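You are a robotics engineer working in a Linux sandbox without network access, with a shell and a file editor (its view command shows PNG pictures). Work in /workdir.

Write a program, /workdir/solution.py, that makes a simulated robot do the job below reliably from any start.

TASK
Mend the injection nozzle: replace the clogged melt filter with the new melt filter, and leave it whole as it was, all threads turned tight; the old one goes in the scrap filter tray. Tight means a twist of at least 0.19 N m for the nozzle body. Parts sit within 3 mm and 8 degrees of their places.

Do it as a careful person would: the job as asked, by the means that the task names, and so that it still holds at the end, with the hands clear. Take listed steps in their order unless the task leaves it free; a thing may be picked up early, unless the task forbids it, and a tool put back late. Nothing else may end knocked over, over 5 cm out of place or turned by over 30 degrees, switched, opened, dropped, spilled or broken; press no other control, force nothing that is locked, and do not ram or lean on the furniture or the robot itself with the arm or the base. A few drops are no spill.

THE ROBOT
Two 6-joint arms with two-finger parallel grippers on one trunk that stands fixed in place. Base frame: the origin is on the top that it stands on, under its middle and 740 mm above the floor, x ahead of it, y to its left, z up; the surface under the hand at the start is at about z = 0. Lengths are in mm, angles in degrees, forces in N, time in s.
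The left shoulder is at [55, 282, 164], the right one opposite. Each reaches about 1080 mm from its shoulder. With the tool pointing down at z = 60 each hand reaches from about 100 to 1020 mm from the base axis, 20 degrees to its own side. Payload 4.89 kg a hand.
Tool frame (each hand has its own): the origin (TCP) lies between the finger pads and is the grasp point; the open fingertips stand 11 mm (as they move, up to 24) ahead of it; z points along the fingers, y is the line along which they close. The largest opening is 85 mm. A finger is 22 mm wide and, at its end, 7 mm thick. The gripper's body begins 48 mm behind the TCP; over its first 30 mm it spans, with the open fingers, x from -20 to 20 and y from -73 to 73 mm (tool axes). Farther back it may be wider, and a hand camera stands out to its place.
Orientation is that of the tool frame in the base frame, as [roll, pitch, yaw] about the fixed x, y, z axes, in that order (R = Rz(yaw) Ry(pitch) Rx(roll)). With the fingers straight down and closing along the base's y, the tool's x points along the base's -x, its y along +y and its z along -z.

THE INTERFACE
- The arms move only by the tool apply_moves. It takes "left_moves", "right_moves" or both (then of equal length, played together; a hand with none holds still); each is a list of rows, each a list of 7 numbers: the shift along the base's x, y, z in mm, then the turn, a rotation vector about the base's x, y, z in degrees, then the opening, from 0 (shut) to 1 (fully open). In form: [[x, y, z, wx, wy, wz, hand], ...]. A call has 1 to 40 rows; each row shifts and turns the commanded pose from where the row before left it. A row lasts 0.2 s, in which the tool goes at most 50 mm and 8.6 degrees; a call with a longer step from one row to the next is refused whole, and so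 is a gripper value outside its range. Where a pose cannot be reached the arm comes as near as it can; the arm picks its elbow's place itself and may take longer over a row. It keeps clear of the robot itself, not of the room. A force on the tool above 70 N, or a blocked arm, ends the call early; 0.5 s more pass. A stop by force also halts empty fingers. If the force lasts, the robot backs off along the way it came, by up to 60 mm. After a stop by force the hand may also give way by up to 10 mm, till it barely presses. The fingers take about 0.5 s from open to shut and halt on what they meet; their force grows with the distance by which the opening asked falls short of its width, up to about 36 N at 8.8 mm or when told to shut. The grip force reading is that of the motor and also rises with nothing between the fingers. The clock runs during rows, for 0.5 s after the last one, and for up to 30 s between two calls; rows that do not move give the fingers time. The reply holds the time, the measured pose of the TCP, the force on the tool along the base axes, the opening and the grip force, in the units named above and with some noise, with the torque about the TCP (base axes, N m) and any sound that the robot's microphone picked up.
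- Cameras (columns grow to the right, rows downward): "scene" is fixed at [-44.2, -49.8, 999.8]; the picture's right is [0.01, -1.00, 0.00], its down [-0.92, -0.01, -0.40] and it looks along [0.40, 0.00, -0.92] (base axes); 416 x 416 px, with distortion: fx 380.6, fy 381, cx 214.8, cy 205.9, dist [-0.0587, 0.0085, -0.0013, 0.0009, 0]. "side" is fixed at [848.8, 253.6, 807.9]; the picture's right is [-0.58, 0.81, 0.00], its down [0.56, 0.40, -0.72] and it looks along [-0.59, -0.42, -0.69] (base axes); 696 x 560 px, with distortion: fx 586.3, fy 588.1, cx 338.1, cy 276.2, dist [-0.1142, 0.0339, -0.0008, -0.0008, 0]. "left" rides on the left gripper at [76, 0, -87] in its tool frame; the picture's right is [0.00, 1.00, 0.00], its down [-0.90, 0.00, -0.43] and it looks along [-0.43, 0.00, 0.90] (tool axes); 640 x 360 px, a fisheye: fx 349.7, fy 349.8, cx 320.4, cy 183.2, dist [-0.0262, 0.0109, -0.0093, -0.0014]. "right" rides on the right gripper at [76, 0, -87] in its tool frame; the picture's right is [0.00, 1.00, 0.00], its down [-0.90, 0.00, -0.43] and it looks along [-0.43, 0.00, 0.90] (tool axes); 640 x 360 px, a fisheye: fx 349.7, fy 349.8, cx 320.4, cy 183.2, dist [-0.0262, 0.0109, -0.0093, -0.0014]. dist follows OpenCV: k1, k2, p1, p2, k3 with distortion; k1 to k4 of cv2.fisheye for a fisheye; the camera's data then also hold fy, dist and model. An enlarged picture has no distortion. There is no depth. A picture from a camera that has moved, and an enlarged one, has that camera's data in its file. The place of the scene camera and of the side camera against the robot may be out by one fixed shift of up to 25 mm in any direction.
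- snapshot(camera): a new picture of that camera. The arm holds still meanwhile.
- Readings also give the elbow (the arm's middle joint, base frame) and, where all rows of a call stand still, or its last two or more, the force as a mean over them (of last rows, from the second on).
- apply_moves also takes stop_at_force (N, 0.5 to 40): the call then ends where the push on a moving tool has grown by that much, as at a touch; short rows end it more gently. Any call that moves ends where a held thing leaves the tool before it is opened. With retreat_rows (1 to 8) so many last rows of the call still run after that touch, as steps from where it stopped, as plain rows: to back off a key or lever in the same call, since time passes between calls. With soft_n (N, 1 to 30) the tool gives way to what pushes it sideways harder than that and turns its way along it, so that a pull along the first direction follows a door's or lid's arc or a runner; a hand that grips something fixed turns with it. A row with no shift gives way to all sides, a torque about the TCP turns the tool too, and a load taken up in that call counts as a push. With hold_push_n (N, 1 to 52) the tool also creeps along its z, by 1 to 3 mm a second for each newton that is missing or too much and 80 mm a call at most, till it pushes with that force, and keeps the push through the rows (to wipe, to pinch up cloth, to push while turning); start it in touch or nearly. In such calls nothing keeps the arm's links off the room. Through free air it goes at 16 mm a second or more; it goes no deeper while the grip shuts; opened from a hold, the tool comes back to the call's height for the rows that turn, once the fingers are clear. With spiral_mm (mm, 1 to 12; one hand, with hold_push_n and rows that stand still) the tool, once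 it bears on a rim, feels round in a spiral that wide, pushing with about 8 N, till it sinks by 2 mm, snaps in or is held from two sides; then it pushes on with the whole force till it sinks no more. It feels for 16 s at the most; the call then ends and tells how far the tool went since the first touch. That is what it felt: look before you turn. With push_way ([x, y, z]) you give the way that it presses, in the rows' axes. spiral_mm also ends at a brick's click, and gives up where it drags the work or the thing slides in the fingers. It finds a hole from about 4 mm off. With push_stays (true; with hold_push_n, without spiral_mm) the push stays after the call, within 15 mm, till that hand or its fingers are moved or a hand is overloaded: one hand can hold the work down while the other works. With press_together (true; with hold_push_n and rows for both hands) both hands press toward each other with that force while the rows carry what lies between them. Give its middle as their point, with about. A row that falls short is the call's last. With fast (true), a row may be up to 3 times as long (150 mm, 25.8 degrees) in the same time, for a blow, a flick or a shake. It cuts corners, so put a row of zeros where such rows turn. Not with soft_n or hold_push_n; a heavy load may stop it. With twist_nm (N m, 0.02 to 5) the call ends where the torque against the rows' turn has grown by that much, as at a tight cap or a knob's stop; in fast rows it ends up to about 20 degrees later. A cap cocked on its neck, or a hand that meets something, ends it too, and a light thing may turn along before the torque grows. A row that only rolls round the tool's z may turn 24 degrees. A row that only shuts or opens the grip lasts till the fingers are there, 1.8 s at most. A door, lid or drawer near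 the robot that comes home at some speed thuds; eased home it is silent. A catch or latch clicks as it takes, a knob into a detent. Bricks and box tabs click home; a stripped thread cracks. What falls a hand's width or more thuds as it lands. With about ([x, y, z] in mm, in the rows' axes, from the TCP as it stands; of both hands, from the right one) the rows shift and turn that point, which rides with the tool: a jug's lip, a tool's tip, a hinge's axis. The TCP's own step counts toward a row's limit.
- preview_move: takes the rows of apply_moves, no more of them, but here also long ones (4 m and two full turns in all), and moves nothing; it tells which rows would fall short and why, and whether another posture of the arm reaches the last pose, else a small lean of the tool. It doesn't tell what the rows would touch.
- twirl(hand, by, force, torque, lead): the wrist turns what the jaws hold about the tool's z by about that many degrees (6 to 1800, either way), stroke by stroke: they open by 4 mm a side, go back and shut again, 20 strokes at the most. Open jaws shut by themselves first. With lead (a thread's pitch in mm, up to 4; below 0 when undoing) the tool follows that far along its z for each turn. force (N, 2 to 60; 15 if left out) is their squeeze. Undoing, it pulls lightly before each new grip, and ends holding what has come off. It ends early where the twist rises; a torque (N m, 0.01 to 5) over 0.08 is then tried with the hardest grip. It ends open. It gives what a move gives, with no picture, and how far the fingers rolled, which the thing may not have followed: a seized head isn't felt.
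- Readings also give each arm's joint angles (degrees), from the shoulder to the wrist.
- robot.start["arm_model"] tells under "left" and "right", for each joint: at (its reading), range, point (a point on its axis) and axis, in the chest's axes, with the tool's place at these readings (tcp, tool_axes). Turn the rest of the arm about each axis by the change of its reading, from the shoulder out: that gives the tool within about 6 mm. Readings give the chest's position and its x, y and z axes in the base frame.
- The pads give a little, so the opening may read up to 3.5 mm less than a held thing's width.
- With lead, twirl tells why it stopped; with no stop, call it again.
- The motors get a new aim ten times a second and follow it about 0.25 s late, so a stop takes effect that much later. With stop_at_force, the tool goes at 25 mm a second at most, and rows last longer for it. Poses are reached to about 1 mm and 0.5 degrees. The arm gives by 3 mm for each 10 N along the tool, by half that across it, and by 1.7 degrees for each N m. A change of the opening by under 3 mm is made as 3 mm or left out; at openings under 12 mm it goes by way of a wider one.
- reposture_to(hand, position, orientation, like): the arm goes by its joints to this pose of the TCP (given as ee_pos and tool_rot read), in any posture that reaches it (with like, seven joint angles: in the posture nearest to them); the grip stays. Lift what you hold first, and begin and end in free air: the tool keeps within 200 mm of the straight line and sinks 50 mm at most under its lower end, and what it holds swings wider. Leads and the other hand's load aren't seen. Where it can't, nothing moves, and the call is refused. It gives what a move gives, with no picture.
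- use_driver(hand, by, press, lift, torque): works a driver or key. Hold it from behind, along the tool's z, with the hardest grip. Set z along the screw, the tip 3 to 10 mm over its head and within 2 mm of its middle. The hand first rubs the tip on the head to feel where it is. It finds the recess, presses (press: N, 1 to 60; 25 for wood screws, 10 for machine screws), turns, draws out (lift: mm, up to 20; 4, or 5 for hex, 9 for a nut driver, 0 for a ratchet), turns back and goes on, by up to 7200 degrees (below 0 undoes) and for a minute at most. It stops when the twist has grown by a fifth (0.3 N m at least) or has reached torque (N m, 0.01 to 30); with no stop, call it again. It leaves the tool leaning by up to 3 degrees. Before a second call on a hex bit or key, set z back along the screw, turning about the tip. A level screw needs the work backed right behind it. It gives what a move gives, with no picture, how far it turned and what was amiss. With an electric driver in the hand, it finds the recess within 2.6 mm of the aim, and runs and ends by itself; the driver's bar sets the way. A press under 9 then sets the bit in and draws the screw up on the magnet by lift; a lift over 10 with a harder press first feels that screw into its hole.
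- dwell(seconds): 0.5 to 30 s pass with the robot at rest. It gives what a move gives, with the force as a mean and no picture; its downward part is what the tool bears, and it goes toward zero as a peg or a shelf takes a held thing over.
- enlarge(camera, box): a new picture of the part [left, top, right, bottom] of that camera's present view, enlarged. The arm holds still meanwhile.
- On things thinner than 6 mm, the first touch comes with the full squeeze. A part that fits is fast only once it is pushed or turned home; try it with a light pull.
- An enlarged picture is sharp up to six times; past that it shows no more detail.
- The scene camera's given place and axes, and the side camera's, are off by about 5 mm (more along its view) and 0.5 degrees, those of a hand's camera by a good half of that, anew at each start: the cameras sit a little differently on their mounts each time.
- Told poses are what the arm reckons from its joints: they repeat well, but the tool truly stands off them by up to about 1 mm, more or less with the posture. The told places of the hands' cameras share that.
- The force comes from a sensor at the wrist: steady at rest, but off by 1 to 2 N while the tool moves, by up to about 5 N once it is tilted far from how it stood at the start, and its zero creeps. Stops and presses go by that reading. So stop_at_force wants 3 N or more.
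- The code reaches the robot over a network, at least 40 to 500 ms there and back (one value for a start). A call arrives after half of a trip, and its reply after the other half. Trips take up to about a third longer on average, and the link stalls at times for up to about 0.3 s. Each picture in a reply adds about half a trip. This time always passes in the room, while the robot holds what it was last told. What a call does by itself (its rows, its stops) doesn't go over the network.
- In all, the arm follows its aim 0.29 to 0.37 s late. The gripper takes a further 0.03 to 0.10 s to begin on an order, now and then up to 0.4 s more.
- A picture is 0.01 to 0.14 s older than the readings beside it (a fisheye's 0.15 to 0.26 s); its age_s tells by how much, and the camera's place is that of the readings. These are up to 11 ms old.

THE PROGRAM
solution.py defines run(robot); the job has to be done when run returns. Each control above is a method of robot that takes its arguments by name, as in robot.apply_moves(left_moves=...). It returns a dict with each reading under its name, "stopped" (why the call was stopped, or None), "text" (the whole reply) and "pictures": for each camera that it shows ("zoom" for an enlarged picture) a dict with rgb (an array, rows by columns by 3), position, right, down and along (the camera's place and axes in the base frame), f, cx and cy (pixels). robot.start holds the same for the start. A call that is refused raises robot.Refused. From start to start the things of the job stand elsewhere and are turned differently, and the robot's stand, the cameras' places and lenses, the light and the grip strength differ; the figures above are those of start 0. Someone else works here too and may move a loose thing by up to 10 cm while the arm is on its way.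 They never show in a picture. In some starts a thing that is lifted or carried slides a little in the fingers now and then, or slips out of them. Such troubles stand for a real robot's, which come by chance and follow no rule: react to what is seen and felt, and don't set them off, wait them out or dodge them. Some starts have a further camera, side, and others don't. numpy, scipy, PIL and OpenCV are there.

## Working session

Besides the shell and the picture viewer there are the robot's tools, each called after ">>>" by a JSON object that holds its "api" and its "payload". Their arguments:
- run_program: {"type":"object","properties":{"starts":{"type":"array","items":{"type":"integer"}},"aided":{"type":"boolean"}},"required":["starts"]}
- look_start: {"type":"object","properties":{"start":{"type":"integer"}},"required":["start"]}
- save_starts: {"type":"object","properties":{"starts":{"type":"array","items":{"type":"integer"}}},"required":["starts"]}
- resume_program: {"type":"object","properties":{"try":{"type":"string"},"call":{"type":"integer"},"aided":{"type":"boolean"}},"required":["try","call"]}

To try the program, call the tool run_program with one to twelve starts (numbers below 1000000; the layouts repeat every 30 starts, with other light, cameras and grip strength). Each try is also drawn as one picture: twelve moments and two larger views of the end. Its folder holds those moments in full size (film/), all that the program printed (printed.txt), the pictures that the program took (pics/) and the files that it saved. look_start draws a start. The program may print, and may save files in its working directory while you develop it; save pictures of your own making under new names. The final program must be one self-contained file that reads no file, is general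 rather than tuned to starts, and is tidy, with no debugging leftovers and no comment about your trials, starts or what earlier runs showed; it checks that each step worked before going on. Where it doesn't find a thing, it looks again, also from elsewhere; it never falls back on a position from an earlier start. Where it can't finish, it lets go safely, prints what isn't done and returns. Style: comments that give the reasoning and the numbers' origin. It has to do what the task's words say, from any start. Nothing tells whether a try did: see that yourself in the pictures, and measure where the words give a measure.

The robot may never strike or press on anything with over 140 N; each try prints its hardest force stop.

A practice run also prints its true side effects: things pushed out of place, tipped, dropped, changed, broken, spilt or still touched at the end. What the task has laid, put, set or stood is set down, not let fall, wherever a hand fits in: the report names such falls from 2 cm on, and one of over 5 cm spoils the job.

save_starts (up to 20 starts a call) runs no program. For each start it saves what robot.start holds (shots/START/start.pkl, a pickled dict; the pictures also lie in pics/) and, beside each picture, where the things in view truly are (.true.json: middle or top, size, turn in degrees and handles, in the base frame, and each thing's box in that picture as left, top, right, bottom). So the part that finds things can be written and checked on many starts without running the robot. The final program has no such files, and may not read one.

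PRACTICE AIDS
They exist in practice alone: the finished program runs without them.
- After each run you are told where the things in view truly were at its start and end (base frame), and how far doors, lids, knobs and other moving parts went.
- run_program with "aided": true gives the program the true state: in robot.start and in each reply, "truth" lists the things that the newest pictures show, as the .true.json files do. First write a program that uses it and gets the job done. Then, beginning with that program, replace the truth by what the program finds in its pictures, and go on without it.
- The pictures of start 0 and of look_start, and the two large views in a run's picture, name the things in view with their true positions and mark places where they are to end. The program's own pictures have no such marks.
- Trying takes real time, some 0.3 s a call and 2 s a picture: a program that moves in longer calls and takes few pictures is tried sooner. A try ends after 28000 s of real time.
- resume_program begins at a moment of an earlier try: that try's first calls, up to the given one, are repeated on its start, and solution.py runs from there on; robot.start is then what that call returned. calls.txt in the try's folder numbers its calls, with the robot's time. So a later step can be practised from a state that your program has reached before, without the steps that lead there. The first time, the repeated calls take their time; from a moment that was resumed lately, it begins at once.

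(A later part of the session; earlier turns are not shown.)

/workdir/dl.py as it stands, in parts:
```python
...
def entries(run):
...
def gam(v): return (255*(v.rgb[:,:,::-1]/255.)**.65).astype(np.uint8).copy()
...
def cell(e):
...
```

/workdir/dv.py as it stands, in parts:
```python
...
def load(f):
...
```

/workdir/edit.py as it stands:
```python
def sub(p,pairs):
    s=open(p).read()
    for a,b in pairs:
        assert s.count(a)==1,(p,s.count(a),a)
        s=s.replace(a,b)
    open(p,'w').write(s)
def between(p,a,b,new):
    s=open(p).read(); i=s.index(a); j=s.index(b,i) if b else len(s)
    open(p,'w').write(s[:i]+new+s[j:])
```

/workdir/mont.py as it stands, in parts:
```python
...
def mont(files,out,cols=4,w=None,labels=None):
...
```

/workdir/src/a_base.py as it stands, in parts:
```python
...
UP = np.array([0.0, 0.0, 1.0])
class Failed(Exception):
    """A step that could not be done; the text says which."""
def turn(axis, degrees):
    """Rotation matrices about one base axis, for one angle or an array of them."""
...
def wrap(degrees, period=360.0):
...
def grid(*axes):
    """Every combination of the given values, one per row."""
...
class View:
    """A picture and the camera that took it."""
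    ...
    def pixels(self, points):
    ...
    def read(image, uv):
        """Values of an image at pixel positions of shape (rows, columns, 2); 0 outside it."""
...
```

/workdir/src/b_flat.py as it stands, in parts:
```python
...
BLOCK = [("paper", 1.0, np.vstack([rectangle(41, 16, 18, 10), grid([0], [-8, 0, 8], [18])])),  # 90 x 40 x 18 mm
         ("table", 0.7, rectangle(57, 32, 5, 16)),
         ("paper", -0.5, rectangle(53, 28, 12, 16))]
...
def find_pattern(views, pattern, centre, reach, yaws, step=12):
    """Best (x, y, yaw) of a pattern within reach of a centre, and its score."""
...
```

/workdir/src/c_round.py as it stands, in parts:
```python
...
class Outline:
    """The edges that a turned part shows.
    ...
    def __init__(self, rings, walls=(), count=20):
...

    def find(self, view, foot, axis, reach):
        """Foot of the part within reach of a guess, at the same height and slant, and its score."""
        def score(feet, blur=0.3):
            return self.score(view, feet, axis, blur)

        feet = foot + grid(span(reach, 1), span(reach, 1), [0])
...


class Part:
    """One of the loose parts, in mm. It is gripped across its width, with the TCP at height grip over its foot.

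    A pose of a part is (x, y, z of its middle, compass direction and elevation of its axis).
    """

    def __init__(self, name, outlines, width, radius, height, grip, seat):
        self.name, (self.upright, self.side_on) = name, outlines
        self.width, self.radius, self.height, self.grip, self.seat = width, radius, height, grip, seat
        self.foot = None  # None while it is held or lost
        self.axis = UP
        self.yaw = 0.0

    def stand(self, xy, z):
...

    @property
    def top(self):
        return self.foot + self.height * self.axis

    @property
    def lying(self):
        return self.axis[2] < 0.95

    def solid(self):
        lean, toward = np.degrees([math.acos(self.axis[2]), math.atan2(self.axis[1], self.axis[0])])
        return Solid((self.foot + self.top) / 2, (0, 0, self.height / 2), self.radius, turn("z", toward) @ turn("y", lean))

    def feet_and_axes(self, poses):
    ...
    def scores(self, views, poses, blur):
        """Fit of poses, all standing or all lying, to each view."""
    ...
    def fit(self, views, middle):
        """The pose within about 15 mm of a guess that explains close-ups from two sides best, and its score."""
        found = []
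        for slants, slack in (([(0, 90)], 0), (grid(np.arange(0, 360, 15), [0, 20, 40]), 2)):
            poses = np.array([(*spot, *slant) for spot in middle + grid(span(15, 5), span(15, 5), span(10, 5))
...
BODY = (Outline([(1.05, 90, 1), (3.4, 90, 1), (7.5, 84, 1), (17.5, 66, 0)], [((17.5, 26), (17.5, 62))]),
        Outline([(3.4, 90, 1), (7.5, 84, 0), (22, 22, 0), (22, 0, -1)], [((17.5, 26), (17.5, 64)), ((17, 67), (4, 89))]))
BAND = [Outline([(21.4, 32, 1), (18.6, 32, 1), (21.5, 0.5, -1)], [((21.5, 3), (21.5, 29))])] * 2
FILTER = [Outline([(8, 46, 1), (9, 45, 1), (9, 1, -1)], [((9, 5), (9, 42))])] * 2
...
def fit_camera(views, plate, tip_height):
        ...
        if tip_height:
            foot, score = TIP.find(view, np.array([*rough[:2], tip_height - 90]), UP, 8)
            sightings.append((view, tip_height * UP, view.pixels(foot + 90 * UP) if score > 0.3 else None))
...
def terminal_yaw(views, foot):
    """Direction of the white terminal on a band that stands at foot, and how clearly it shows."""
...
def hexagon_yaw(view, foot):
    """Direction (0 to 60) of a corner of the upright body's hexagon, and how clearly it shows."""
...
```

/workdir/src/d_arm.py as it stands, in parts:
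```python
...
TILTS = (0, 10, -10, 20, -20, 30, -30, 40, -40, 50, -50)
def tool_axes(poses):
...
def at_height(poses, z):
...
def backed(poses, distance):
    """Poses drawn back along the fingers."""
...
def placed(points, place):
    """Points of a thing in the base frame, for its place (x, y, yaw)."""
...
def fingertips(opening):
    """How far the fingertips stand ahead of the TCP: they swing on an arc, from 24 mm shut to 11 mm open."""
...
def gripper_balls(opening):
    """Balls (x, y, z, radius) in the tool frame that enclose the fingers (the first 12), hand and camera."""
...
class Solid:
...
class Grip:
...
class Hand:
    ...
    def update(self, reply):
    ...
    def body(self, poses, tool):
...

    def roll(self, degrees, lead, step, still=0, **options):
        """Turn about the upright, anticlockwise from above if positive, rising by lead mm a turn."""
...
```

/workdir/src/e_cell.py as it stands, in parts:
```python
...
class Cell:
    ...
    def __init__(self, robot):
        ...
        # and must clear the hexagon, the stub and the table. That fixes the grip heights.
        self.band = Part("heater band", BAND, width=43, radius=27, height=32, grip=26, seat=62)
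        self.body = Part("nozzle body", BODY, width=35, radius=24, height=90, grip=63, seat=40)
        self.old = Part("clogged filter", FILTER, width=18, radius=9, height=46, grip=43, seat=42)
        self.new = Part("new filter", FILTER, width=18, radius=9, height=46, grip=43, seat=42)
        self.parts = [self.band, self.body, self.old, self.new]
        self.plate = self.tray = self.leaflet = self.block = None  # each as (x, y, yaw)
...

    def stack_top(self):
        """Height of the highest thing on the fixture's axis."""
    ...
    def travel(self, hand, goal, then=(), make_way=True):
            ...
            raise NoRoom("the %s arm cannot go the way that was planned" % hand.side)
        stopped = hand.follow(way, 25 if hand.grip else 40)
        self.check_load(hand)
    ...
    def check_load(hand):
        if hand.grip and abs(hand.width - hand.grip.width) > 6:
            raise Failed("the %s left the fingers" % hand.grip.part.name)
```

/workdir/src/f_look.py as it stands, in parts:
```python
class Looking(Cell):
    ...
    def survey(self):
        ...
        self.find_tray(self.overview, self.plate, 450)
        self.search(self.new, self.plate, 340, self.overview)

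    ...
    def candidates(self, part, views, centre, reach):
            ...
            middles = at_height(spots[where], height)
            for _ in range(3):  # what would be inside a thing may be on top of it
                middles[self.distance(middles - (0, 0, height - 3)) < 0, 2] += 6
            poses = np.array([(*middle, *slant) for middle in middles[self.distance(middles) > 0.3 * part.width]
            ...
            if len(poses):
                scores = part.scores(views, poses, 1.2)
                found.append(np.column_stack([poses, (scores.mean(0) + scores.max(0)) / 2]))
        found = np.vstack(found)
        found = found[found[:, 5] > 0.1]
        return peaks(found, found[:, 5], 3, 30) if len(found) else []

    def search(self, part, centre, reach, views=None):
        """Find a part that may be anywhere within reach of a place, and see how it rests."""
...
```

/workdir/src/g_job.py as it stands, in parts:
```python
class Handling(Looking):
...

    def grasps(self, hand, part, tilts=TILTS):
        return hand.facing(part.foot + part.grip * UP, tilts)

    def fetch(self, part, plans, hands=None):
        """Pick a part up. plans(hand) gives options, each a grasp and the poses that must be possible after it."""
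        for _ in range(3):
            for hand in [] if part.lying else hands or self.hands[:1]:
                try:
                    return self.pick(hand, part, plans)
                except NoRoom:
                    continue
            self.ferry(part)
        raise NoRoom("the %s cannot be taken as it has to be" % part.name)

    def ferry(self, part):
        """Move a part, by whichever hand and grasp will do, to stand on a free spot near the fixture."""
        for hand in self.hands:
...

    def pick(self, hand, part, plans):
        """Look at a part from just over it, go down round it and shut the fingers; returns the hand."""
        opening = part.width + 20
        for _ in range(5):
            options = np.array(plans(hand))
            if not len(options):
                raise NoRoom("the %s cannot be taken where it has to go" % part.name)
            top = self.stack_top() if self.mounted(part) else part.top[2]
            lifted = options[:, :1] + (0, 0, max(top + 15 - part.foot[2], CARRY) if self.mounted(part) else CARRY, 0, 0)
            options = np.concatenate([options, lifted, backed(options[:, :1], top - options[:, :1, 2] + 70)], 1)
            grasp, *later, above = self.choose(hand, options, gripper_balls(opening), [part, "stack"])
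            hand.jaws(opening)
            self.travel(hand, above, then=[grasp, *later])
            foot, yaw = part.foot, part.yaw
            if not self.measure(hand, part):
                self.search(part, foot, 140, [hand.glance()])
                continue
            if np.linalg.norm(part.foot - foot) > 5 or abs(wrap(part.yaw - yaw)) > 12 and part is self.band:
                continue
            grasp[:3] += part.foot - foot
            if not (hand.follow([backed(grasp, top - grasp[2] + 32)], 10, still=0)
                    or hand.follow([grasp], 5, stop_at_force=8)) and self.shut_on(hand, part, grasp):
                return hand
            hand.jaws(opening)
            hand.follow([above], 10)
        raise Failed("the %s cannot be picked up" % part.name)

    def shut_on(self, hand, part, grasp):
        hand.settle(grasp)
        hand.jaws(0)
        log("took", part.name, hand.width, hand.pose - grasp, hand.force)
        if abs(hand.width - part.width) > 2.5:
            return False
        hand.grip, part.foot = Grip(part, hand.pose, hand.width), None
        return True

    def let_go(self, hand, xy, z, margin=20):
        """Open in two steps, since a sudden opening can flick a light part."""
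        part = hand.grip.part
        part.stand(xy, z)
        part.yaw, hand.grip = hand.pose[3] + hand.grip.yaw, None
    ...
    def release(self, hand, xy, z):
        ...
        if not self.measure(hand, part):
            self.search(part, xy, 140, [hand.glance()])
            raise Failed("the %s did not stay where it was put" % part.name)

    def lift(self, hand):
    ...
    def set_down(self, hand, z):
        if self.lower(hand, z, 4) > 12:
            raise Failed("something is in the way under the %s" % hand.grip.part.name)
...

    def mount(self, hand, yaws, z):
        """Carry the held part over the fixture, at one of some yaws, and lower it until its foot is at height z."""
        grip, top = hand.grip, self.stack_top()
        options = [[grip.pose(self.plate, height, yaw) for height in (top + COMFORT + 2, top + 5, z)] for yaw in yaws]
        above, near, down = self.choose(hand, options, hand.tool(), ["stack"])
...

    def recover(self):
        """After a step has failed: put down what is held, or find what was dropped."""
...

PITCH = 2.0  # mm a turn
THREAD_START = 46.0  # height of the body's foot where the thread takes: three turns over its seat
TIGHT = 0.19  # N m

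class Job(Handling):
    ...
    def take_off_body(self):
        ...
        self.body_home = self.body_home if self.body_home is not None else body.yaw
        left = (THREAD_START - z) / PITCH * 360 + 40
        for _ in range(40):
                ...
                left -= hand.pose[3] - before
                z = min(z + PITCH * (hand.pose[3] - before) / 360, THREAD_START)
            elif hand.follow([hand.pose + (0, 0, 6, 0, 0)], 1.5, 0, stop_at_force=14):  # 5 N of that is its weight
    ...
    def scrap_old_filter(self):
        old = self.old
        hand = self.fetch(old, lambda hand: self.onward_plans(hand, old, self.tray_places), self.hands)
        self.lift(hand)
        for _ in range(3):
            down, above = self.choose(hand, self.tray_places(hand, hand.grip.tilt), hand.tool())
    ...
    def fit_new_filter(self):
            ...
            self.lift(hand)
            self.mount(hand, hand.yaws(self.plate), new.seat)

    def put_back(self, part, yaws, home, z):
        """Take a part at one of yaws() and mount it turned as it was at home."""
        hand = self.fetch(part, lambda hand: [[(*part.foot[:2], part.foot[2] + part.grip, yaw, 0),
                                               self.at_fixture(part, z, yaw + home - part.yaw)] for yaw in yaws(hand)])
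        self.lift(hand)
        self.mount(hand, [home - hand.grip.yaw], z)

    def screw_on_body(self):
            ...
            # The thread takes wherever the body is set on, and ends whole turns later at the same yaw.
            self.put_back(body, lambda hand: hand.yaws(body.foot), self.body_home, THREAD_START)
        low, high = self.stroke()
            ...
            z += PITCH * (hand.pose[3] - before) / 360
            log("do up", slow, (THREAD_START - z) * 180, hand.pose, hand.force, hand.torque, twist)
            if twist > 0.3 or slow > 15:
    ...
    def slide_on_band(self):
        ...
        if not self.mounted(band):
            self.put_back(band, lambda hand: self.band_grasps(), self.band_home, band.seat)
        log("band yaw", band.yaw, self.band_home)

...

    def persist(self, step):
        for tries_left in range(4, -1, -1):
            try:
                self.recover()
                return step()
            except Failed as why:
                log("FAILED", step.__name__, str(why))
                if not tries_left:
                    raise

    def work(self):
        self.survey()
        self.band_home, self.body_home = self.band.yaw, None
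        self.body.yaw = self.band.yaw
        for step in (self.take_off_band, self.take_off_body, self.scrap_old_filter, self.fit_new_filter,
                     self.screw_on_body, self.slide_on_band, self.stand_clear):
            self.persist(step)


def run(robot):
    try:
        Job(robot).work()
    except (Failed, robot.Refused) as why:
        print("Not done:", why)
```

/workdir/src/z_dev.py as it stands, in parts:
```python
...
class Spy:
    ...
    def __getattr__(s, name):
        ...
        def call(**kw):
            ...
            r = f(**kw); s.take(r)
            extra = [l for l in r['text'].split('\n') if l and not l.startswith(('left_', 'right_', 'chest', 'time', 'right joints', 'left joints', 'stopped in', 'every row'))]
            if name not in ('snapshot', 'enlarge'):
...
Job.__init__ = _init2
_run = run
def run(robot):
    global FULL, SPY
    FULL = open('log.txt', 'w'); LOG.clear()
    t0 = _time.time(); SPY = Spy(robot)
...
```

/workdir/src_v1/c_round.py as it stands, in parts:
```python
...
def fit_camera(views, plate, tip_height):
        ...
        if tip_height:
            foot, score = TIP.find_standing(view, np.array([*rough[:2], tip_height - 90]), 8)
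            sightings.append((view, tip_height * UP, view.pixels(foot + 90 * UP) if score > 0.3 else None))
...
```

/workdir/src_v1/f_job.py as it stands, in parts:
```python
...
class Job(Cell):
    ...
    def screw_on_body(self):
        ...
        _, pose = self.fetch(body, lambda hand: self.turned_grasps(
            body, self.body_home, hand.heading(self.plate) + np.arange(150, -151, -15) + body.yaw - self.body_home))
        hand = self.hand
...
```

```bash
cd /workdir && python3 - <<'EOF'
from edit import *
sub('src/c_round.py',[
("""    \"\"\"One of the loose parts, in mm. It is gripped across its width, with the TCP at height grip over its foot.

""","""    \"\"\"One of the loose parts, in mm. It is gripped across its width, with the TCP at height grip over its foot,
    or round its waist when it lies. On the fixture its foot drops to height rest, and ends at height seat.

"""),
("""    def __init__(self, name, outlines, width, radius, height, grip, seat):
        self.name, (self.upright, self.side_on) = name, outlines
        self.width, self.radius, self.height, self.grip, self.seat = width, radius, height, grip, seat
        self.foot = None  # None while it is held or lost
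""","""    def __init__(self, name, outlines, width, radius, height, grip, waist, rest, seat):
        self.name, (self.upright, self.side_on) = name, outlines
        self.width, self.radius, self.height = width, radius, height
        self.grip, self.waist, self.rest, self.seat = grip, waist, rest, seat
        self.foot = None  # None while it is held or lost
        self.lost_at = None
"""),
("""    def solid(self):
        lean, toward = np.degrees([math.acos(self.axis[2]), math.atan2(self.axis[1], self.axis[0])])
        return Solid((self.foot + self.top) / 2, (0, 0, self.height / 2), self.radius, turn("z", toward) @ turn("y", lean))
""","""    @property
    def middle(self):
        return self.foot + self.height / 2 * self.axis

    def slant(self):
        \"\"\"Compass direction of the axis, and its angle from the upright.\"\"\"
        return np.degrees([math.atan2(self.axis[1], self.axis[0]), math.acos(self.axis[2])])

    def solid(self):
        toward, lean = self.slant()
        return Solid(self.middle, (0, 0, self.height / 2), self.radius, turn("z", toward) @ turn("y", lean))
"""),
("(grid(np.arange(0, 360, 15), [0, 20, 40]), 2)","(grid(np.arange(0, 360, 15), [0, 25, 50]), 2)"),
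])
sub('src/e_cell.py',[
("""        self.band = Part("heater band", BAND, width=43, radius=27, height=32, grip=26, seat=62)
        self.body = Part("nozzle body", BODY, width=35, radius=24, height=90, grip=63, seat=40)
        self.old = Part("clogged filter", FILTER, width=18, radius=9, height=46, grip=43, seat=42)
        self.new = Part("new filter", FILTER, width=18, radius=9, height=46, grip=43, seat=42)
""","""        self.band = Part("heater band", BAND, width=43, radius=27, height=32, grip=26, waist=22, rest=62, seat=62)
        self.body = Part("nozzle body", BODY, width=35, radius=24, height=90, grip=63, waist=47, rest=46, seat=40)
        self.old, self.new = (Part(name, FILTER, width=18, radius=9, height=46, grip=43, waist=25, rest=42, seat=42)
                              for name in ("clogged filter", "new filter"))
"""),
("""    def stack_top(self):""","""    def in_tray(self, part):
        offset = (part.middle - (*self.tray[:2], 0)) @ turn("z", self.tray[2])
        return (np.abs(offset) < (60, 40, 32)).all()

    def stack_top(self):"""),
("hand.follow(way, 25 if hand.grip else 40)","hand.follow(way, 20 if hand.grip else 40)"),
])
sub('src/d_arm.py',[
("""    def roll(self, degrees""","""    def rise(self):
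        \"\"\"Go straight up, gently, until the fingertips are over the whole nozzle, which stands 130 mm high.\"\"\"
        if self.pose[2] < 165:
            self.follow([at_height(self.pose, 170)], 5, stop_at_force=10)

    def roll(self, degrees"""),
])
sub('src/f_look.py',[
("self.search(self.new, self.plate, 340, self.overview)","self.search(self.new, placed([0, 0, 0], self.plate), 340, self.overview)"),
("""                scores = part.scores(views, poses, 1.2)
                found.append(np.column_stack([poses, (scores.mean(0) + scores.max(0)) / 2]))
""","""                scores = part.scores(views, poses, 1.2)
                doubt = 0.004 * (poses[:, 2] - height)  # the fixture's screws pass for a filter on top of it
                found.append(np.column_stack([poses, (scores.mean(0) + scores.max(0)) / 2 - doubt]))
""")])
between('src/f_look.py','    def search(',None,'''    def likely_places(self, part, centre, reach, views):
        """Where to look closely for a part: back on the fixture if it was lost there, then what wide views suggest."""
        if centre[2] > 35 and np.linalg.norm(centre[:2] - self.plate[:2]) < 25:
            yield placed([0, 0, part.rest + part.height / 2], self.plate)
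        for views in itertools.chain([views] if views else [], self.lookouts(centre)):
            for pose in self.candidates(part, views, centre, reach):
                log("candidate", pose)
                yield pose[:3]
            reach += 30

    def search(self, part, centre, reach, views=None):
        """Find a part that may be anywhere within reach of a place, and see how it rests."""
        for hand in self.hands:
            hand.rise()
        self.floor, part.foot, part.lost_at, tried = 100.0, None, centre, []
        for place in self.likely_places(part, centre, reach, views):
            tried.append(place)
            if sum(np.linalg.norm(place - other) < 10 for other in tried) <= 2 and self.inspect(part, place):
                self.floor = 0.0
                return self.find_terminal() if part is self.band and not part.lying else None
        raise Failed("the %s is not in sight" % part.name)

    def inspect(self, part, middle):
        """Look at a place from two sides, and note the part's pose if it is there."""
        try:
            views = [self.look_at(middle, (140, 190, 260), swing).close_up([middle], part.height / 2 + 30)
                     for swing in (0, 150)]
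        except NoRoom:
            return False
        pose, score = part.fit(views, middle)
        log("found", part.name, pose, score)
        twins = [other for other in (self.old, self.new) if other.foot is not None and other.width == part.width]
        if score < 0.3 or any(np.linalg.norm(other.middle - pose[:3]) < 12 for other in twins):
            return False
        part.foot, part.axis = part.feet_and_axes(pose)
        if self.mounted(part) and not part.lying and part.foot[2] < part.rest + 6:
            part.stand(self.plate, part.rest)
        elif not part.lying:  # heights are seen less well than places, so on the table take the table's
            part.stand(pose, part.foot[2] if part.foot[2] > 7 else 0)
        return True

    def measure(self, hand, part):
        """Look closely where a part should stand; if it is there, correct its place and yaw."""
        mounted = self.mounted(part)
        reach = 5 if mounted else 10
        view = hand.close_up([part.foot, part.top], part.radius + reach + 4)
        foot, score = part.upright.find(view, part.foot, reach)
        log("measured", part.name, foot, score, "off", foot - part.foot, "sight", (foot - view.origin)[:2] / (view.origin - part.top)[2])
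        if score < 0.3:
            return False
        if not mounted:
            part.foot = foot
        if part is self.band:
            yaw, score = terminal_yaw([view], foot)
            log("terminal", yaw, score, "was", part.yaw)
            part.yaw = yaw if score > 0.3 else part.yaw
        if part is self.body:
            yaw, score = hexagon_yaw(view, foot)
            log("hexagon", yaw, score, "was", part.yaw % 60)
            part.yaw += wrap(yaw - part.yaw, 60) if score > 0.3 else 0
        return True
''')
sub('src/c_round.py',[
('''    def find(self, view, foot, axis, reach):
        """Foot of the part within reach of a guess, at the same height and slant, and its score."""
        def score(feet, blur=0.3):
            return self.score(view, feet, axis, blur)
''','''    def find(self, view, foot, reach):
        """Foot of the standing part within reach of a guess, at the same height, and its score."""
        def score(feet, blur=0.3):
            return self.score(view, feet, UP, blur)
'''),
("tip_height - 90]), UP, 8)","tip_height - 90]), 8)")])

between('src/g_job.py','    def grasps(self','    def fetch(','''    def grasps(self, hand, part, tilts=TILTS):
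        """Poses in which a hand can take a part."""
        if not part.lying:
            return hand.facing(part.foot + part.grip * UP, tilts)
        # The hand slants toward the part's top by about half the turn that will stand it up. The leading
        # corner of the pads goes past the part's axis, down to 2.5 mm over what the part lies on.
        toward, lean = part.slant()
        poses = []
        for depth, share, side in itertools.product((min(part.width / 2 - 2.5, 15), 4), (0.5, 0.4, 0.6), (1, -1)):
            slant = toward + 90 * (1 - side), side * share * lean
            corner = part.foot + part.waist * part.axis - depth * UP
            corner[2] = max(corner[2], 2.5)
            poses.append((*(corner - tool_axes([0, 0, 0, *slant]) @ (-11 * side, 0, fingertips(part.width))), *slant))
        return np.array(poses)

''')
between('src/g_job.py','    def pick(self','    def let_go(','''    def pick(self, hand, part, plans):
        """Look at a part from just over it, go down round it and shut the fingers; returns the hand."""
        opening = part.width + 20
        for _ in range(4):
            options = np.array(plans(hand))
            if not len(options):
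                raise NoRoom("the %s cannot be taken where it has to go" % part.name)
            top = self.stack_top() if self.mounted(part) else part.top[2] + part.lying * part.radius
            lifted = options[:, :1] + (0, 0, CARRY + (top - part.foot[2] if self.mounted(part) else 0), 0, 0)
            options = np.concatenate([options, lifted, backed(options[:, :1], top - options[:, :1, 2] + 70)], 1)
            grasp, *later, above = self.choose(hand, options, gripper_balls(opening), [part, "stack"])
            hand.jaws(opening)
            self.travel(hand, above, then=[grasp, *later])
            foot, yaw = part.foot, part.yaw
            if not part.lying and not self.measure(hand, part):
                break
            if np.linalg.norm(part.foot - foot) > 5 or abs(wrap(part.yaw - yaw)) > 12 and part is self.band:
                continue
            grasp[:3] += part.foot - foot
            if not (hand.follow([backed(grasp, top - grasp[2] + 32)], 10, still=0)
                    or hand.follow([grasp], 5, stop_at_force=8)) and self.shut_on(hand, part, grasp):
                return hand
            hand.jaws(opening)
            hand.follow([above], 10)
            break
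        raise self.lose(part, part.foot, "the %s is not where it was" % part.name)

    @staticmethod
    def lose(part, place, why):
        """Note that a part has to be searched for; returns the failure to raise."""
        part.foot, part.lost_at = None, place
        return Failed(why)

    def shut_on(self, hand, part, grasp):
        hand.settle(grasp)
        hand.jaws(0)
        log("took", part.name, hand.width, hand.pose - grasp, hand.force)
        if not -2.5 < hand.width - part.width < (6 if part.lying else 2.5):  # the terminal may stick out sideways
            return False
        hand.grip, part.foot = Grip(part, hand.pose, hand.width), None
        return True

''')
sub('src/g_job.py',[
("""            self.search(part, xy, 140, [hand.glance()])
            raise Failed("the %s did not stay where it was put" % part.name)
""","""            raise self.lose(part, part.foot, "the %s did not stay where it was put" % part.name)
"""),
("if self.lower(hand, z, 4) > 12:","if self.lower(hand, z, 4) > CARRY + 1:"),
("""    def mount(self, hand, yaws, z):
        \"\"\"Carry the held part over the fixture, at one of some yaws, and lower it until its foot is at height z.\"\"\"
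        grip, top = hand.grip, self.stack_top()
""","""    def mount(self, hand, yaws):
        \"\"\"Carry the held part over the fixture, at one of some yaws, and lower it until it rests.\"\"\"
        grip, top, z = hand.grip, self.stack_top(), hand.grip.part.rest
"""),
("self.mount(hand, hand.yaws(self.plate), new.seat)","self.mount(hand, hand.yaws(self.plate))"),
("def put_back(self, part, yaws, home, z):","def put_back(self, part, yaws, home):"),
("self.at_fixture(part, z, yaw + home - part.yaw)]","self.at_fixture(part, part.rest, yaw + home - part.yaw)]"),
("self.mount(hand, [home - hand.grip.yaw], z)","self.mount(hand, [home - hand.grip.yaw])"),
("self.body_home, THREAD_START)","self.body_home)"),
("self.band_home, band.seat)","self.band_home)"),
("""THREAD_START = 46.0  # height of the body's foot where the thread takes: three turns over its seat
""",""),
("left = (THREAD_START - z)","left = (body.rest - z)"),
("/ 360, THREAD_START)","/ 360, body.rest)"),
("(THREAD_START - z) * 180","(body.rest - z) * 180"),
("""        old = self.old
        hand = self.fetch(""","""        old = self.old
        if self.in_tray(old):
            return
        hand = self.fetch("""),
])
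between('src/g_job.py','    def recover(self','PITCH = 2.0','''    def abandon(self, hand):
        """Give up a hold. If the part is still between the fingers, first bring it down on what is under it."""
        part = hand.grip.part
        part.lost_at, hand.grip = hand.grip.foot(hand.pose), None
        if hand.width > 3:
            hand.follow([at_height(hand.pose, 27)], 2, 0, stop_at_force=4)
            hand.jaws(hand.width + 5, part.width + 20)
        hand.rise()
        hand.jaws(85)

    def recover(self):
        """After a step has failed: put down what is held, and find what is lost."""
        for hand in self.hands:
            if hand.grip:
                hand.send([], still=3)
                if abs(hand.width - hand.grip.width) > 3:
                    self.abandon(hand)
                else:
                    self.lift(hand)
                    self.park(hand)
        for part in self.parts:
            if part.foot is None:
                self.search(part, part.lost_at, 200)


''')
between('src/g_job.py','    def persist(self',None,'''    def persist(self, step):
        for tries_left in range(7, -1, -1):
            try:
                self.recover()
                return step()
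            except Failed as why:
                log("FAILED", step.__name__, str(why))
                if not tries_left:
                    raise

    def work(self):
        self.survey()
        self.band_home, self.body_home = self.band.yaw, None
        self.body.yaw = self.band.yaw
        for step in self.steps():
            self.persist(step)

    def steps(self):
        return (self.take_off_band, self.take_off_body, self.scrap_old_filter, self.fit_new_filter,
                self.screw_on_body, self.slide_on_band, self.stand_clear)


def run(robot):
    try:
        Job(robot).work()
    except (Failed, robot.Refused) as why:
        print("Not done:", why)
''')
sub('src/e_cell.py',[("abs(hand.width - hand.grip.width) > 6","abs(hand.width - hand.grip.width) > 3")])
sub('src/z_dev.py',[
("'stopped in', 'every row')","'stopped in', 'every row', 'head pan')"),
("""_run = run
""","""import copy, os
def save_state(job, step):
    if 'overview' in job.__dict__ and not os.path.exists('overview.pkl'):
        pickle.dump([(v.data, v.origin, v.axes, v.clear) for v in job.overview], open('overview.pkl', 'wb'))
    def plain(o, skip=()):
        return {k: v for k, v in o.__dict__.items() if k not in ('robot', 'overview', 'hands', 'parts', 'band', 'body', 'old', 'new', 'upright', 'side_on', 'grip', 'part') + skip}
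    S = dict(step=step, job=plain(job), parts=[plain(p) for p in job.parts], hands=[(plain(h, ('lens',)), h.grip and (h.grip.part.name, plain(h.grip))) for h in job.hands])
    STATES[SPY.n] = copy.deepcopy(S); pickle.dump(STATES, open('states.pkl', 'wb'))
STATES = {}
_recover = Job.recover
def _recover2(self):
    save_state(self, CURRENT[0]); return _recover(self)
Job.recover = _recover2
CURRENT = [None]
_persist = Job.persist
def _persist2(self, step):
    CURRENT[0] = step.__name__; log('STEP', step.__name__); return _persist(self, step)
Job.persist = _persist2
_run = run
"""),
("FULL = open('log.txt', 'w'); LOG.clear()","FULL = open('log.txt', 'w'); LOG.clear(); STATES.clear()"),
])
open('src/z_res.py','w').write('''

# ---- resume from a saved state
import json
def _load(f):
    c = json.load(open(f.replace('.png', '.json')))
    for k in ('position', 'right', 'down', 'along'): c[k] = np.array(c[k], float)
    c['rgb'] = cv2.imread(f)[:, :, ::-1].copy(); return c
def _run(robot):
    run_dir, n = open('/workdir/resume.txt').read().split()[:2]; n = int(n); run_dir = '/workdir/runs/' + run_dir
    now = robot.start
    robot.start = pickle.load(open('/workdir/shots/%d/start.pkl' % (int(run_dir.split('start')[1]) % 30), 'rb'))
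    for side in ('left', 'right'): robot.start['pictures'][side] = _load(run_dir + '/pics/000_%s.png' % side)
    job = Job(robot); robot.n = n
    if os.path.exists(run_dir + '/states.pkl'):
        S = pickle.load(open(run_dir + '/states.pkl', 'rb'))[n]
        job.__dict__.update(S['job'])
        for p, d in zip(job.parts, S['parts']): p.__dict__.update(d)
        job.hands.sort(key=lambda h: h.side != S['hands'][0][0]['side'])
        for h, (d, g) in zip(job.hands, S['hands']):
            h.__dict__.update(d); h.update(now)
            if g:
                h.grip = Grip.__new__(Grip); h.grip.__dict__.update(g[1]); h.grip.part = [p for p in job.parts if p.name == g[0]][0]
        job.overview = []
        for data, o, a, c in pickle.load(open(run_dir + '/overview.pkl', 'rb')):
            v = View(data); v.origin, v.axes, v.clear = o, a, c; job.overview.append(v)
        first = S['step']
    else:
        import glob
        L = pickle.load(open(run_dir + '/log.pkl', 'rb'))
        F = [f for f in sorted(glob.glob(run_dir + '/pics/*.png'), key=lambda f: int(f.split('/')[-1].split('_')[0])) if '/000_' not in f]
        e = [e for e in L if e['n'] > n][0]
        job.plate, job.tray, job.leaflet = e['plate'], e['tray'], e['leaflet']
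        for p in job.parts: p.foot, p.axis, p.yaw = e['parts'][p.name]
        job.hands.sort(key=lambda h: h.side != e['side'])
        for h in job.hands: h.update(now)
        h = job.hands[0]; h.trim = e['trim']; h.opening = 85
        job.overview = [View(_load(f), h.trim) for f, x in zip(F, L) if x['name'] == 'snapshot'][:3]
        job.block = find_pattern(job.overview, BLOCK, job.plate, 340, np.arange(0, 180, 20), 10)[0]
        for p in job.parts:
            if p.foot is None: p.lost_at = at_height(h.pose[:3], 0); first = 'screw_on_body' if p is job.body else 'fit_new_filter'
        T = [x for x in L if x['trim'].any()][0]['parts']; job.band_home = job.body_home = T['heater band'][2]
    steps = job.steps(); steps = steps[[s.__name__ for s in steps].index(first):]
    try:
        for step in steps: job.persist(step)
    except Failed as why:
        print('Not done:', why)
''')
EOF
./build.sh z_dev.py z_res.py && echo "014_start13 119" > resume.txt; sed -n 117,122p runs/014_start13/calls.txt | cut -c1-150; sed -n 100,104p runs/014_start5/calls.txt | cut -c1-150
```

```text
117 262.6 s apply_moves
118 264.3 s apply_moves
119 266.5 s apply_moves
120 267.0 s preview_move
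121 272.6 s apply_moves
122 273.1 s snapshot
100 191.8 s apply_moves
101 193.5 s apply_moves
102 193.8 s preview_move
103 199.2 s apply_moves
104 199.3 s snapshot
```

>>> {"api": "resume_program", "payload": {"try": "014_start13", "call": 119, "aided": true}}

```text
start 13: the program ran to its end; ended at 286 s after 9 calls; force stops 0; side effects: none; picture: runs/015_start13/film.png
truly, at the start (base frame, mm): new melt filter middle [949.0, 191.0, 23.0], turned 92.0 degrees; heater band middle [853.0, 190.0, 78.0], turned 90.0 degrees; nozzle body middle [850.0, 190.0, 85.0], turned 90.0 degrees; scrap top [1003.0, 43.0, 4.0], turned 110.0 degrees; parts bin middle [500.0, -330.0, 60.0], turned 91.0 degrees; brass bush middle [574.0, -290.0, 15.0], turned 0.0 degrees; brass bush middle [576.0, -329.0, 15.0], turned 0.0 degrees; nozzle leaflet middle [681.0, 102.0, 133.0], turned 84.0 degrees; brass bush middle [524.0, -372.0, 15.0], turned 0.0 degrees; brass bush middle [576.0, -371.0, 15.0], turned 0.0 degrees; parts bin middle [500.0, 710.0, 60.0], turned 91.0 degrees
truly, at the end (base frame, mm): new melt filter middle [850.0, 190.0, 65.0], turned 92.0 degrees; heater band middle [898.0, 310.0, 16.0], turned 102.0 degrees; nozzle body middle [871.0, 517.0, 19.0], turned 61.0 degrees; clogged melt filter middle [987.0, 83.0, 27.0], turned 131.0 degrees; scrap top [1003.0, 43.0, 4.0], turned 110.0 degrees; filter block middle [857.0, 395.0, 9.0], turned 90.0 degrees; parts bin middle [500.0, -330.0, 60.0], turned 91.0 degrees; brass bush middle [574.0, -290.0, 15.0], turned 0.0 degrees; brass bush middle [576.0, -329.0, 15.0], turned 0.0 degrees; nozzle leaflet middle [681.0, 102.0, 133.0], turned 84.0 degrees; brass bush middle [524.0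, -372.0, 15.0], turned 0.0 degrees; brass bush middle [576.0, -371.0, 15.0], turned 0.0 degrees; sealing ring middle [560.0, 736.0, 8.0], turned 0.0 degrees; parts bin middle [500.0, 710.0, 60.0], turned 91.0 degrees
#128 FAILED screw_on_body neither hand reaches the nozzle body
#128 FAILED screw_on_body neither hand reaches the nozzle body
#128 FAILED screw_on_body neither hand reaches the nozzle body
#128 FAILED screw_on_body neither hand reaches the nozzle body
#128 FAILED screw_on_body neither hand reaches the nozzle body
#128 FAILED screw_on_body neither hand reaches the nozzle body
#128 FAILED screw_on_body neither hand reaches the nozzle body
#128 FAILED screw_on_body neither hand reaches the nozzle body
Not done: neither hand reaches the nozzle body
```

```bash
cd /workdir && cat runs/015_start13/log.txt | cut -c1-220 | head -30; ls runs/015_start13 runs/015_start13/pics | tail -30
```

```text
#119 t=266 STEP screw_on_body
#119 t=266 travel left [799.2 364.1 220.  -23.9   0. ] room 12.00 need 11.00 tries 0 wait 0
#122 t=273 candidate [868.2 517.1  17.5 150.    0.    0.4]
#122 t=273 travel left [868.2 517.1 157.5 -13.7   0. ] room 12.00 need 11.00 tries 0 wait 0
#125 t=278 travel left [868.2 517.1 157.5 136.3   0. ] room 12.00 need 11.00 tries 0 wait 0
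#128 t=285 found nozzle body [872.4 517.1  16.4 332.8  -1.6] 0.37   TRUE [871.0, 517.0, 19.0] yaw 61.0 tilt 94
#128 t=285 FAILED screw_on_body neither hand reaches the nozzle body
#128 t=285 FAILED screw_on_body neither hand reaches the nozzle body
#128 t=285 FAILED screw_on_body neither hand reaches the nozzle body
#128 t=285 FAILED screw_on_body neither hand reaches the nozzle body
#128 t=285 FAILED screw_on_body neither hand reaches the nozzle body
#128 t=285 FAILED screw_on_body neither hand reaches the nozzle body
#128 t=285 FAILED screw_on_body neither hand reaches the nozzle body
#128 t=285 FAILED screw_on_body neither hand reaches the nozzle body
END calls 128 t=285 real 26
runs/015_start13:
calls.txt
film
film.png
log.pkl
log.txt
overview.pkl
pics
printed.txt
solution.py
states.pkl

runs/015_start13/pics:
155_left.json
155_left.png
158_zoom.json
158_zoom.png
161_zoom.json
161_zoom.png
```

```bash
cd /workdir && cat >> dl.py <<'EOF'
def overlay(v,part,pose,im=None,col=(0,255,0)):
    im=gam(v) if im is None else im
    got={}
    orig=v.along_edges
    def spy(points,tangents,blur):
        a,c=orig(points,tangents,blur); got['p'],got['a']=points[0],a[0]; return a,c
    v.along_edges=spy; s=part.scores([v],np.array(pose,float)[None],0.3); del v.along_edges
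    for (x,y),a in zip(v.pixels(got['p']),got['a']): cv2.circle(im,(int(x),int(y)),2,(0,255,0) if a>0.3 else (0,0,255) if a<0 else (0,255,255),-1)
    cv2.putText(im,'%.2f'%s[0,0],(5,40),0,0.7,(0,255,255),2)
    return im
EOF
cat > t9.py <<'EOF'
from dl import *
E=entries('runs/015_start13'); V=[view(e) for e in E[1:3]]; p=cell(E[1]).body
print(V[0].rgb.shape)
mont([overlay(v,p,q) for q in ([872.4,517.1,16.4,332.8,-1.6],[871,517,19,331,-4]) for v in V],'v/a.png',2,600)
EOF
python3 t9.py
```

```text
(640, 640, 3)
```

View /workdir/v/a.png

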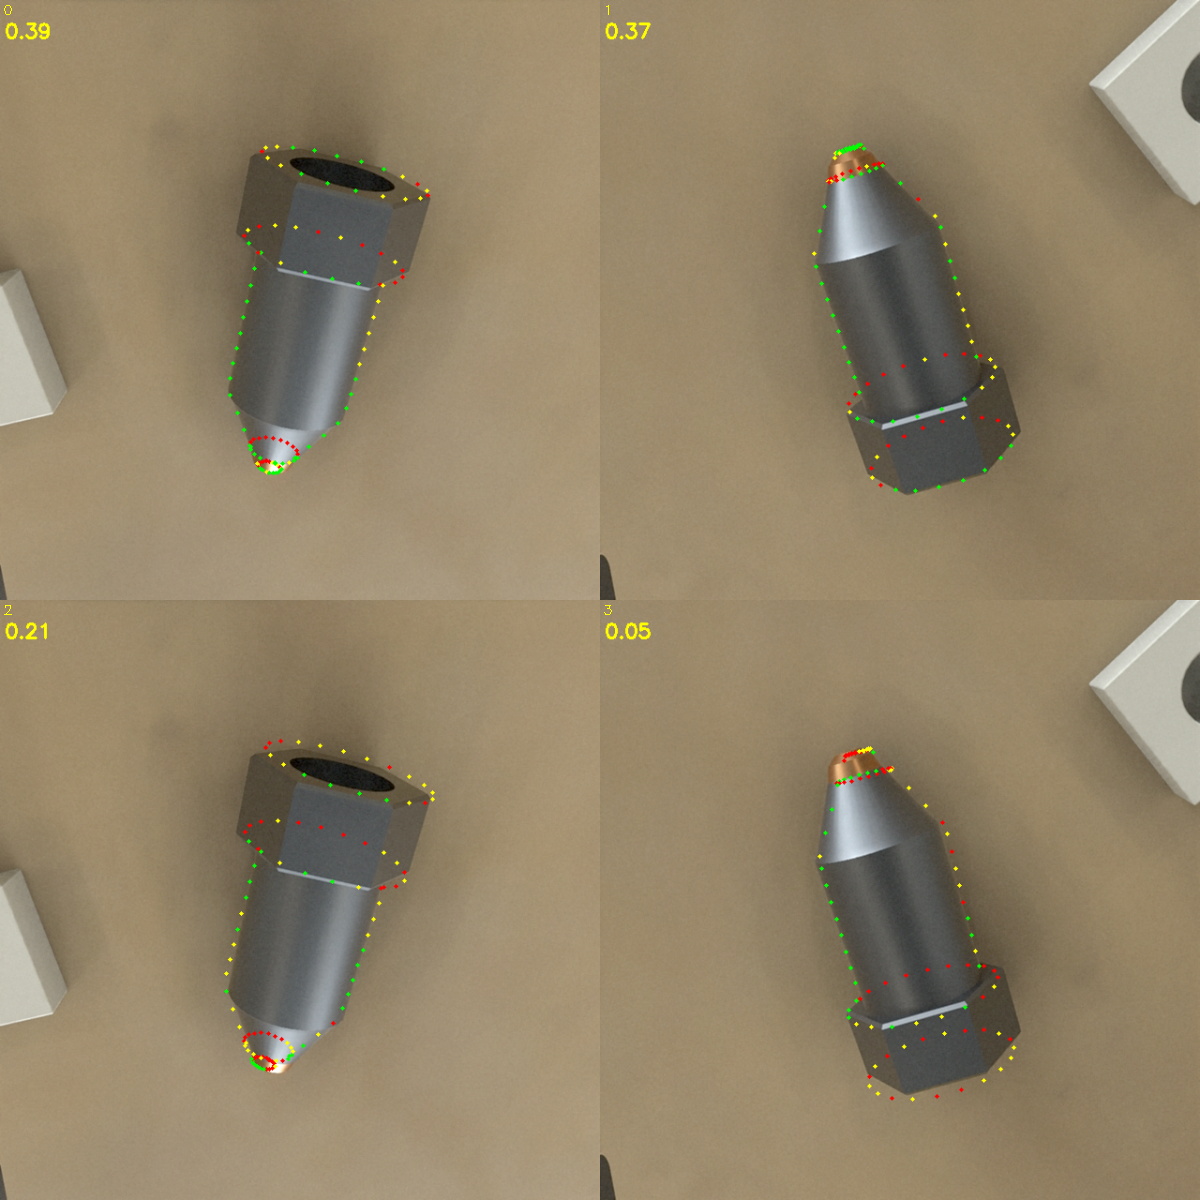

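```bash
cd /workdir && python3 - <<'EOF'
from edit import *
sub('src/c_round.py',[("""        Outline([(3.4, 90, 1), (7.5, 84, 0), (22, 22, 0), (22, 0, -1)], [((17.5, 26), (17.5, 64)), ((17, 67), (4, 89))]))
""","""        Outline([(7.5, 84, 0), (17.5, 66, 0), (21.5, 0, -1)], [((17.5, 26), (17.5, 64)), ((17, 67), (4, 89))]))
""")])
sub('src/f_look.py',[("""        part.foot, part.axis = part.feet_and_axes(pose)
        if self.mounted(part) and not part.lying and part.foot[2] < part.rest + 6:
            part.stand(self.plate, part.rest)
        elif not part.lying:  # heights are seen less well than places, so on the table take the table's
            part.stand(pose, part.foot[2] if part.foot[2] > 7 else 0)
        return True
""","""        part.foot, part.axis = part.feet_and_axes(pose)
        # Heights are seen to about 3 mm only, so a part that is near a known one is taken to be at it.
        over = part.middle[2] - part.width / 2 if part.lying else part.foot[2]
        if self.mounted(part) and not part.lying and over < part.rest + 6:
            part.stand(self.plate, part.rest)
        elif over < 7:
            part.foot[2] += TRAY_FLOOR * self.in_tray(part) - over
        return True
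"""),
("if score < 0.3 or any(","if score < 0.27 or any(")])
between('src/g_job.py','    def grasps(self','    def fetch(','''    def grasps(self, hand, part, tilts=TILTS):
        """Poses in which a hand can take a part, the best first."""
        if not part.lying:
            return hand.facing(part.foot + part.grip * UP, tilts)
        # Best is a slant toward the part's top by half the turn that will stand it up. The leading corner
        # of the pads goes past the part's axis, down to 2.5 mm over what the part lies on.
        toward, lean = part.slant()
        poses = []
        for share, depth, side in itertools.product((0.5, 0.4, 0.6, 0, -0.25, 0.25, -0.5),
                                                    (min(part.width / 2 - 2.5, 15), 4), (1, -1)):
            slant = toward + 90 * (1 - side), side * share * lean
            corner = part.foot + part.waist * part.axis - depth * UP
            ahead = tool_axes([0, 0, 0, *slant]) @ (-11 * np.sign(slant[1]), 0, fingertips(part.width))
            poses.append((*(at_height(corner, max(corner[2], 2.5)) - ahead), *slant))
        return np.array(poses)

''')
sub('src/g_job.py',[("""            self.lift(hand)
            return self.park(hand)
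        raise NoRoom("neither""","""            self.lift(hand)
            self.park(hand)
            return self.find_lost()
        raise NoRoom("neither"""),
("""        for _ in range(3):
            for hand in [] if part.lying""","""        for _ in range(4):
            for hand in [] if part.lying"""),
("""        grip = hand.grip
        options = [[grip.pose(spot, z, yaw) for z in (1, CARRY, 80)]""","""        grip = hand.grip
        if abs(grip.tilt) > 60:
            return self.lay_down(hand)
        options = [[grip.pose(spot, z, yaw) for z in (1, CARRY, 80)]"""),
("""    def mount(self, hand""","""    def lay_down(self, hand):
        \"\"\"Lay a part that cannot be stood up from this hold on a free spot, turned so that it can from the next.\"\"\"
        slant = -45 * np.sign(hand.grip.tilt)
        options = [[(x, y, 50, yaw, hand.pose[4]), (x, y, 30, yaw, hand.pose[4]), (x, y, 30, yaw, slant), (x, y, 120, yaw, slant)]
                   for x, y, _ in self.free_spots()[:60] for yaw in hand.yaws((x, y))]
        above, down, *_ = self.choose(hand, options, hand.tool()[:len(gripper_balls(0))])
        self.travel(hand, above, then=[down])
        self.abandon(hand)

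    def mount(self, hand"""),
("""        part.lost_at, hand.grip = hand.grip.foot(hand.pose), None
        if hand.width > 3:
            hand.follow([at_height(hand.pose, 27)], 2, 0, stop_at_force=4)
""","""        part.lost_at, hand.grip = hand.grip.foot(hand.pose), None
        if hand.width > 3:
            hand.follow([at_height(hand.pose, 20)], 1.5, 0, stop_at_force=4)
"""),
("""                    self.park(hand)
        for part in self.parts:
""","""                    self.park(hand)
        self.find_lost()

    def find_lost(self):
        for part in self.parts:
"""),
])
sub('src/g_job.py',[("self.choose(hand, options, hand.tool()[:len(gripper_balls(0))])","self.choose(hand, options, gripper_balls(hand.width + 20))")])
EOF
./build.sh z_dev.py z_res.py && echo "014_start13 119" > resume.txt; python3 t9.py >/dev/null; python3 - <<'EOF'
from dl import *
E=entries('runs/015_start13'); V=[view(e) for e in E[1:3]]; p=cell(E[1]).body
print(p.fit(V,np.array([868,517,17.5])))
EOF
```

```text
(array([872.2, 517. ,  16.4, 333. ,  -1.6]), np.float64(0.36984987819896026))
```

>>> {"api": "resume_program", "payload": {"try": "014_start13", "call": 119, "aided": true}}

```text
start 13: the program ran to its end; ended at 598 s after 130 calls; force stops 0; side effects: none; picture: runs/016_start13/film.png
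truly, at the start (base frame, mm): new melt filter middle [949.0, 191.0, 23.0], turned 92.0 degrees; heater band middle [853.0, 190.0, 78.0], turned 90.0 degrees; nozzle body middle [850.0, 190.0, 85.0], turned 90.0 degrees; scrap top [1003.0, 43.0, 4.0], turned 110.0 degrees; parts bin middle [500.0, -330.0, 60.0], turned 91.0 degrees; brass bush middle [574.0, -290.0, 15.0], turned 0.0 degrees; brass bush middle [576.0, -329.0, 15.0], turned 0.0 degrees; nozzle leaflet middle [681.0, 102.0, 133.0], turned 84.0 degrees; brass bush middle [524.0, -372.0, 15.0], turned 0.0 degrees; brass bush middle [576.0, -371.0, 15.0], turned 0.0 degrees; parts bin middle [500.0, 710.0, 60.0], turned 91.0 degrees
truly, at the end (base frame, mm): new melt filter middle [850.0, 190.0, 65.0], turned 92.0 degrees; heater band middle [853.0, 190.0, 78.0], turned 91.0 degrees; nozzle body middle [850.0, 190.0, 85.0], turned -144.0 degrees; clogged melt filter middle [987.0, 83.0, 27.0], turned 131.0 degrees; scrap top [1003.0, 43.0, 4.0], turned 110.0 degrees; parts bin middle [500.0, -330.0, 60.0], turned 91.0 degrees; brass bush middle [574.0, -290.0, 15.0], turned 0.0 degrees; brass bush middle [576.0, -329.0, 15.0], turned 0.0 degrees; nozzle leaflet middle [681.0, 102.0, 133.0], turned 84.0 degrees; brass bush middle [524.0, -372.0, 15.0], turned 0.0 degrees; brass bush middle [576.0, -371.0, 15.0], turned 0.0 degrees
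#218 FAILED slide_on_band the heater band is not where it was
```

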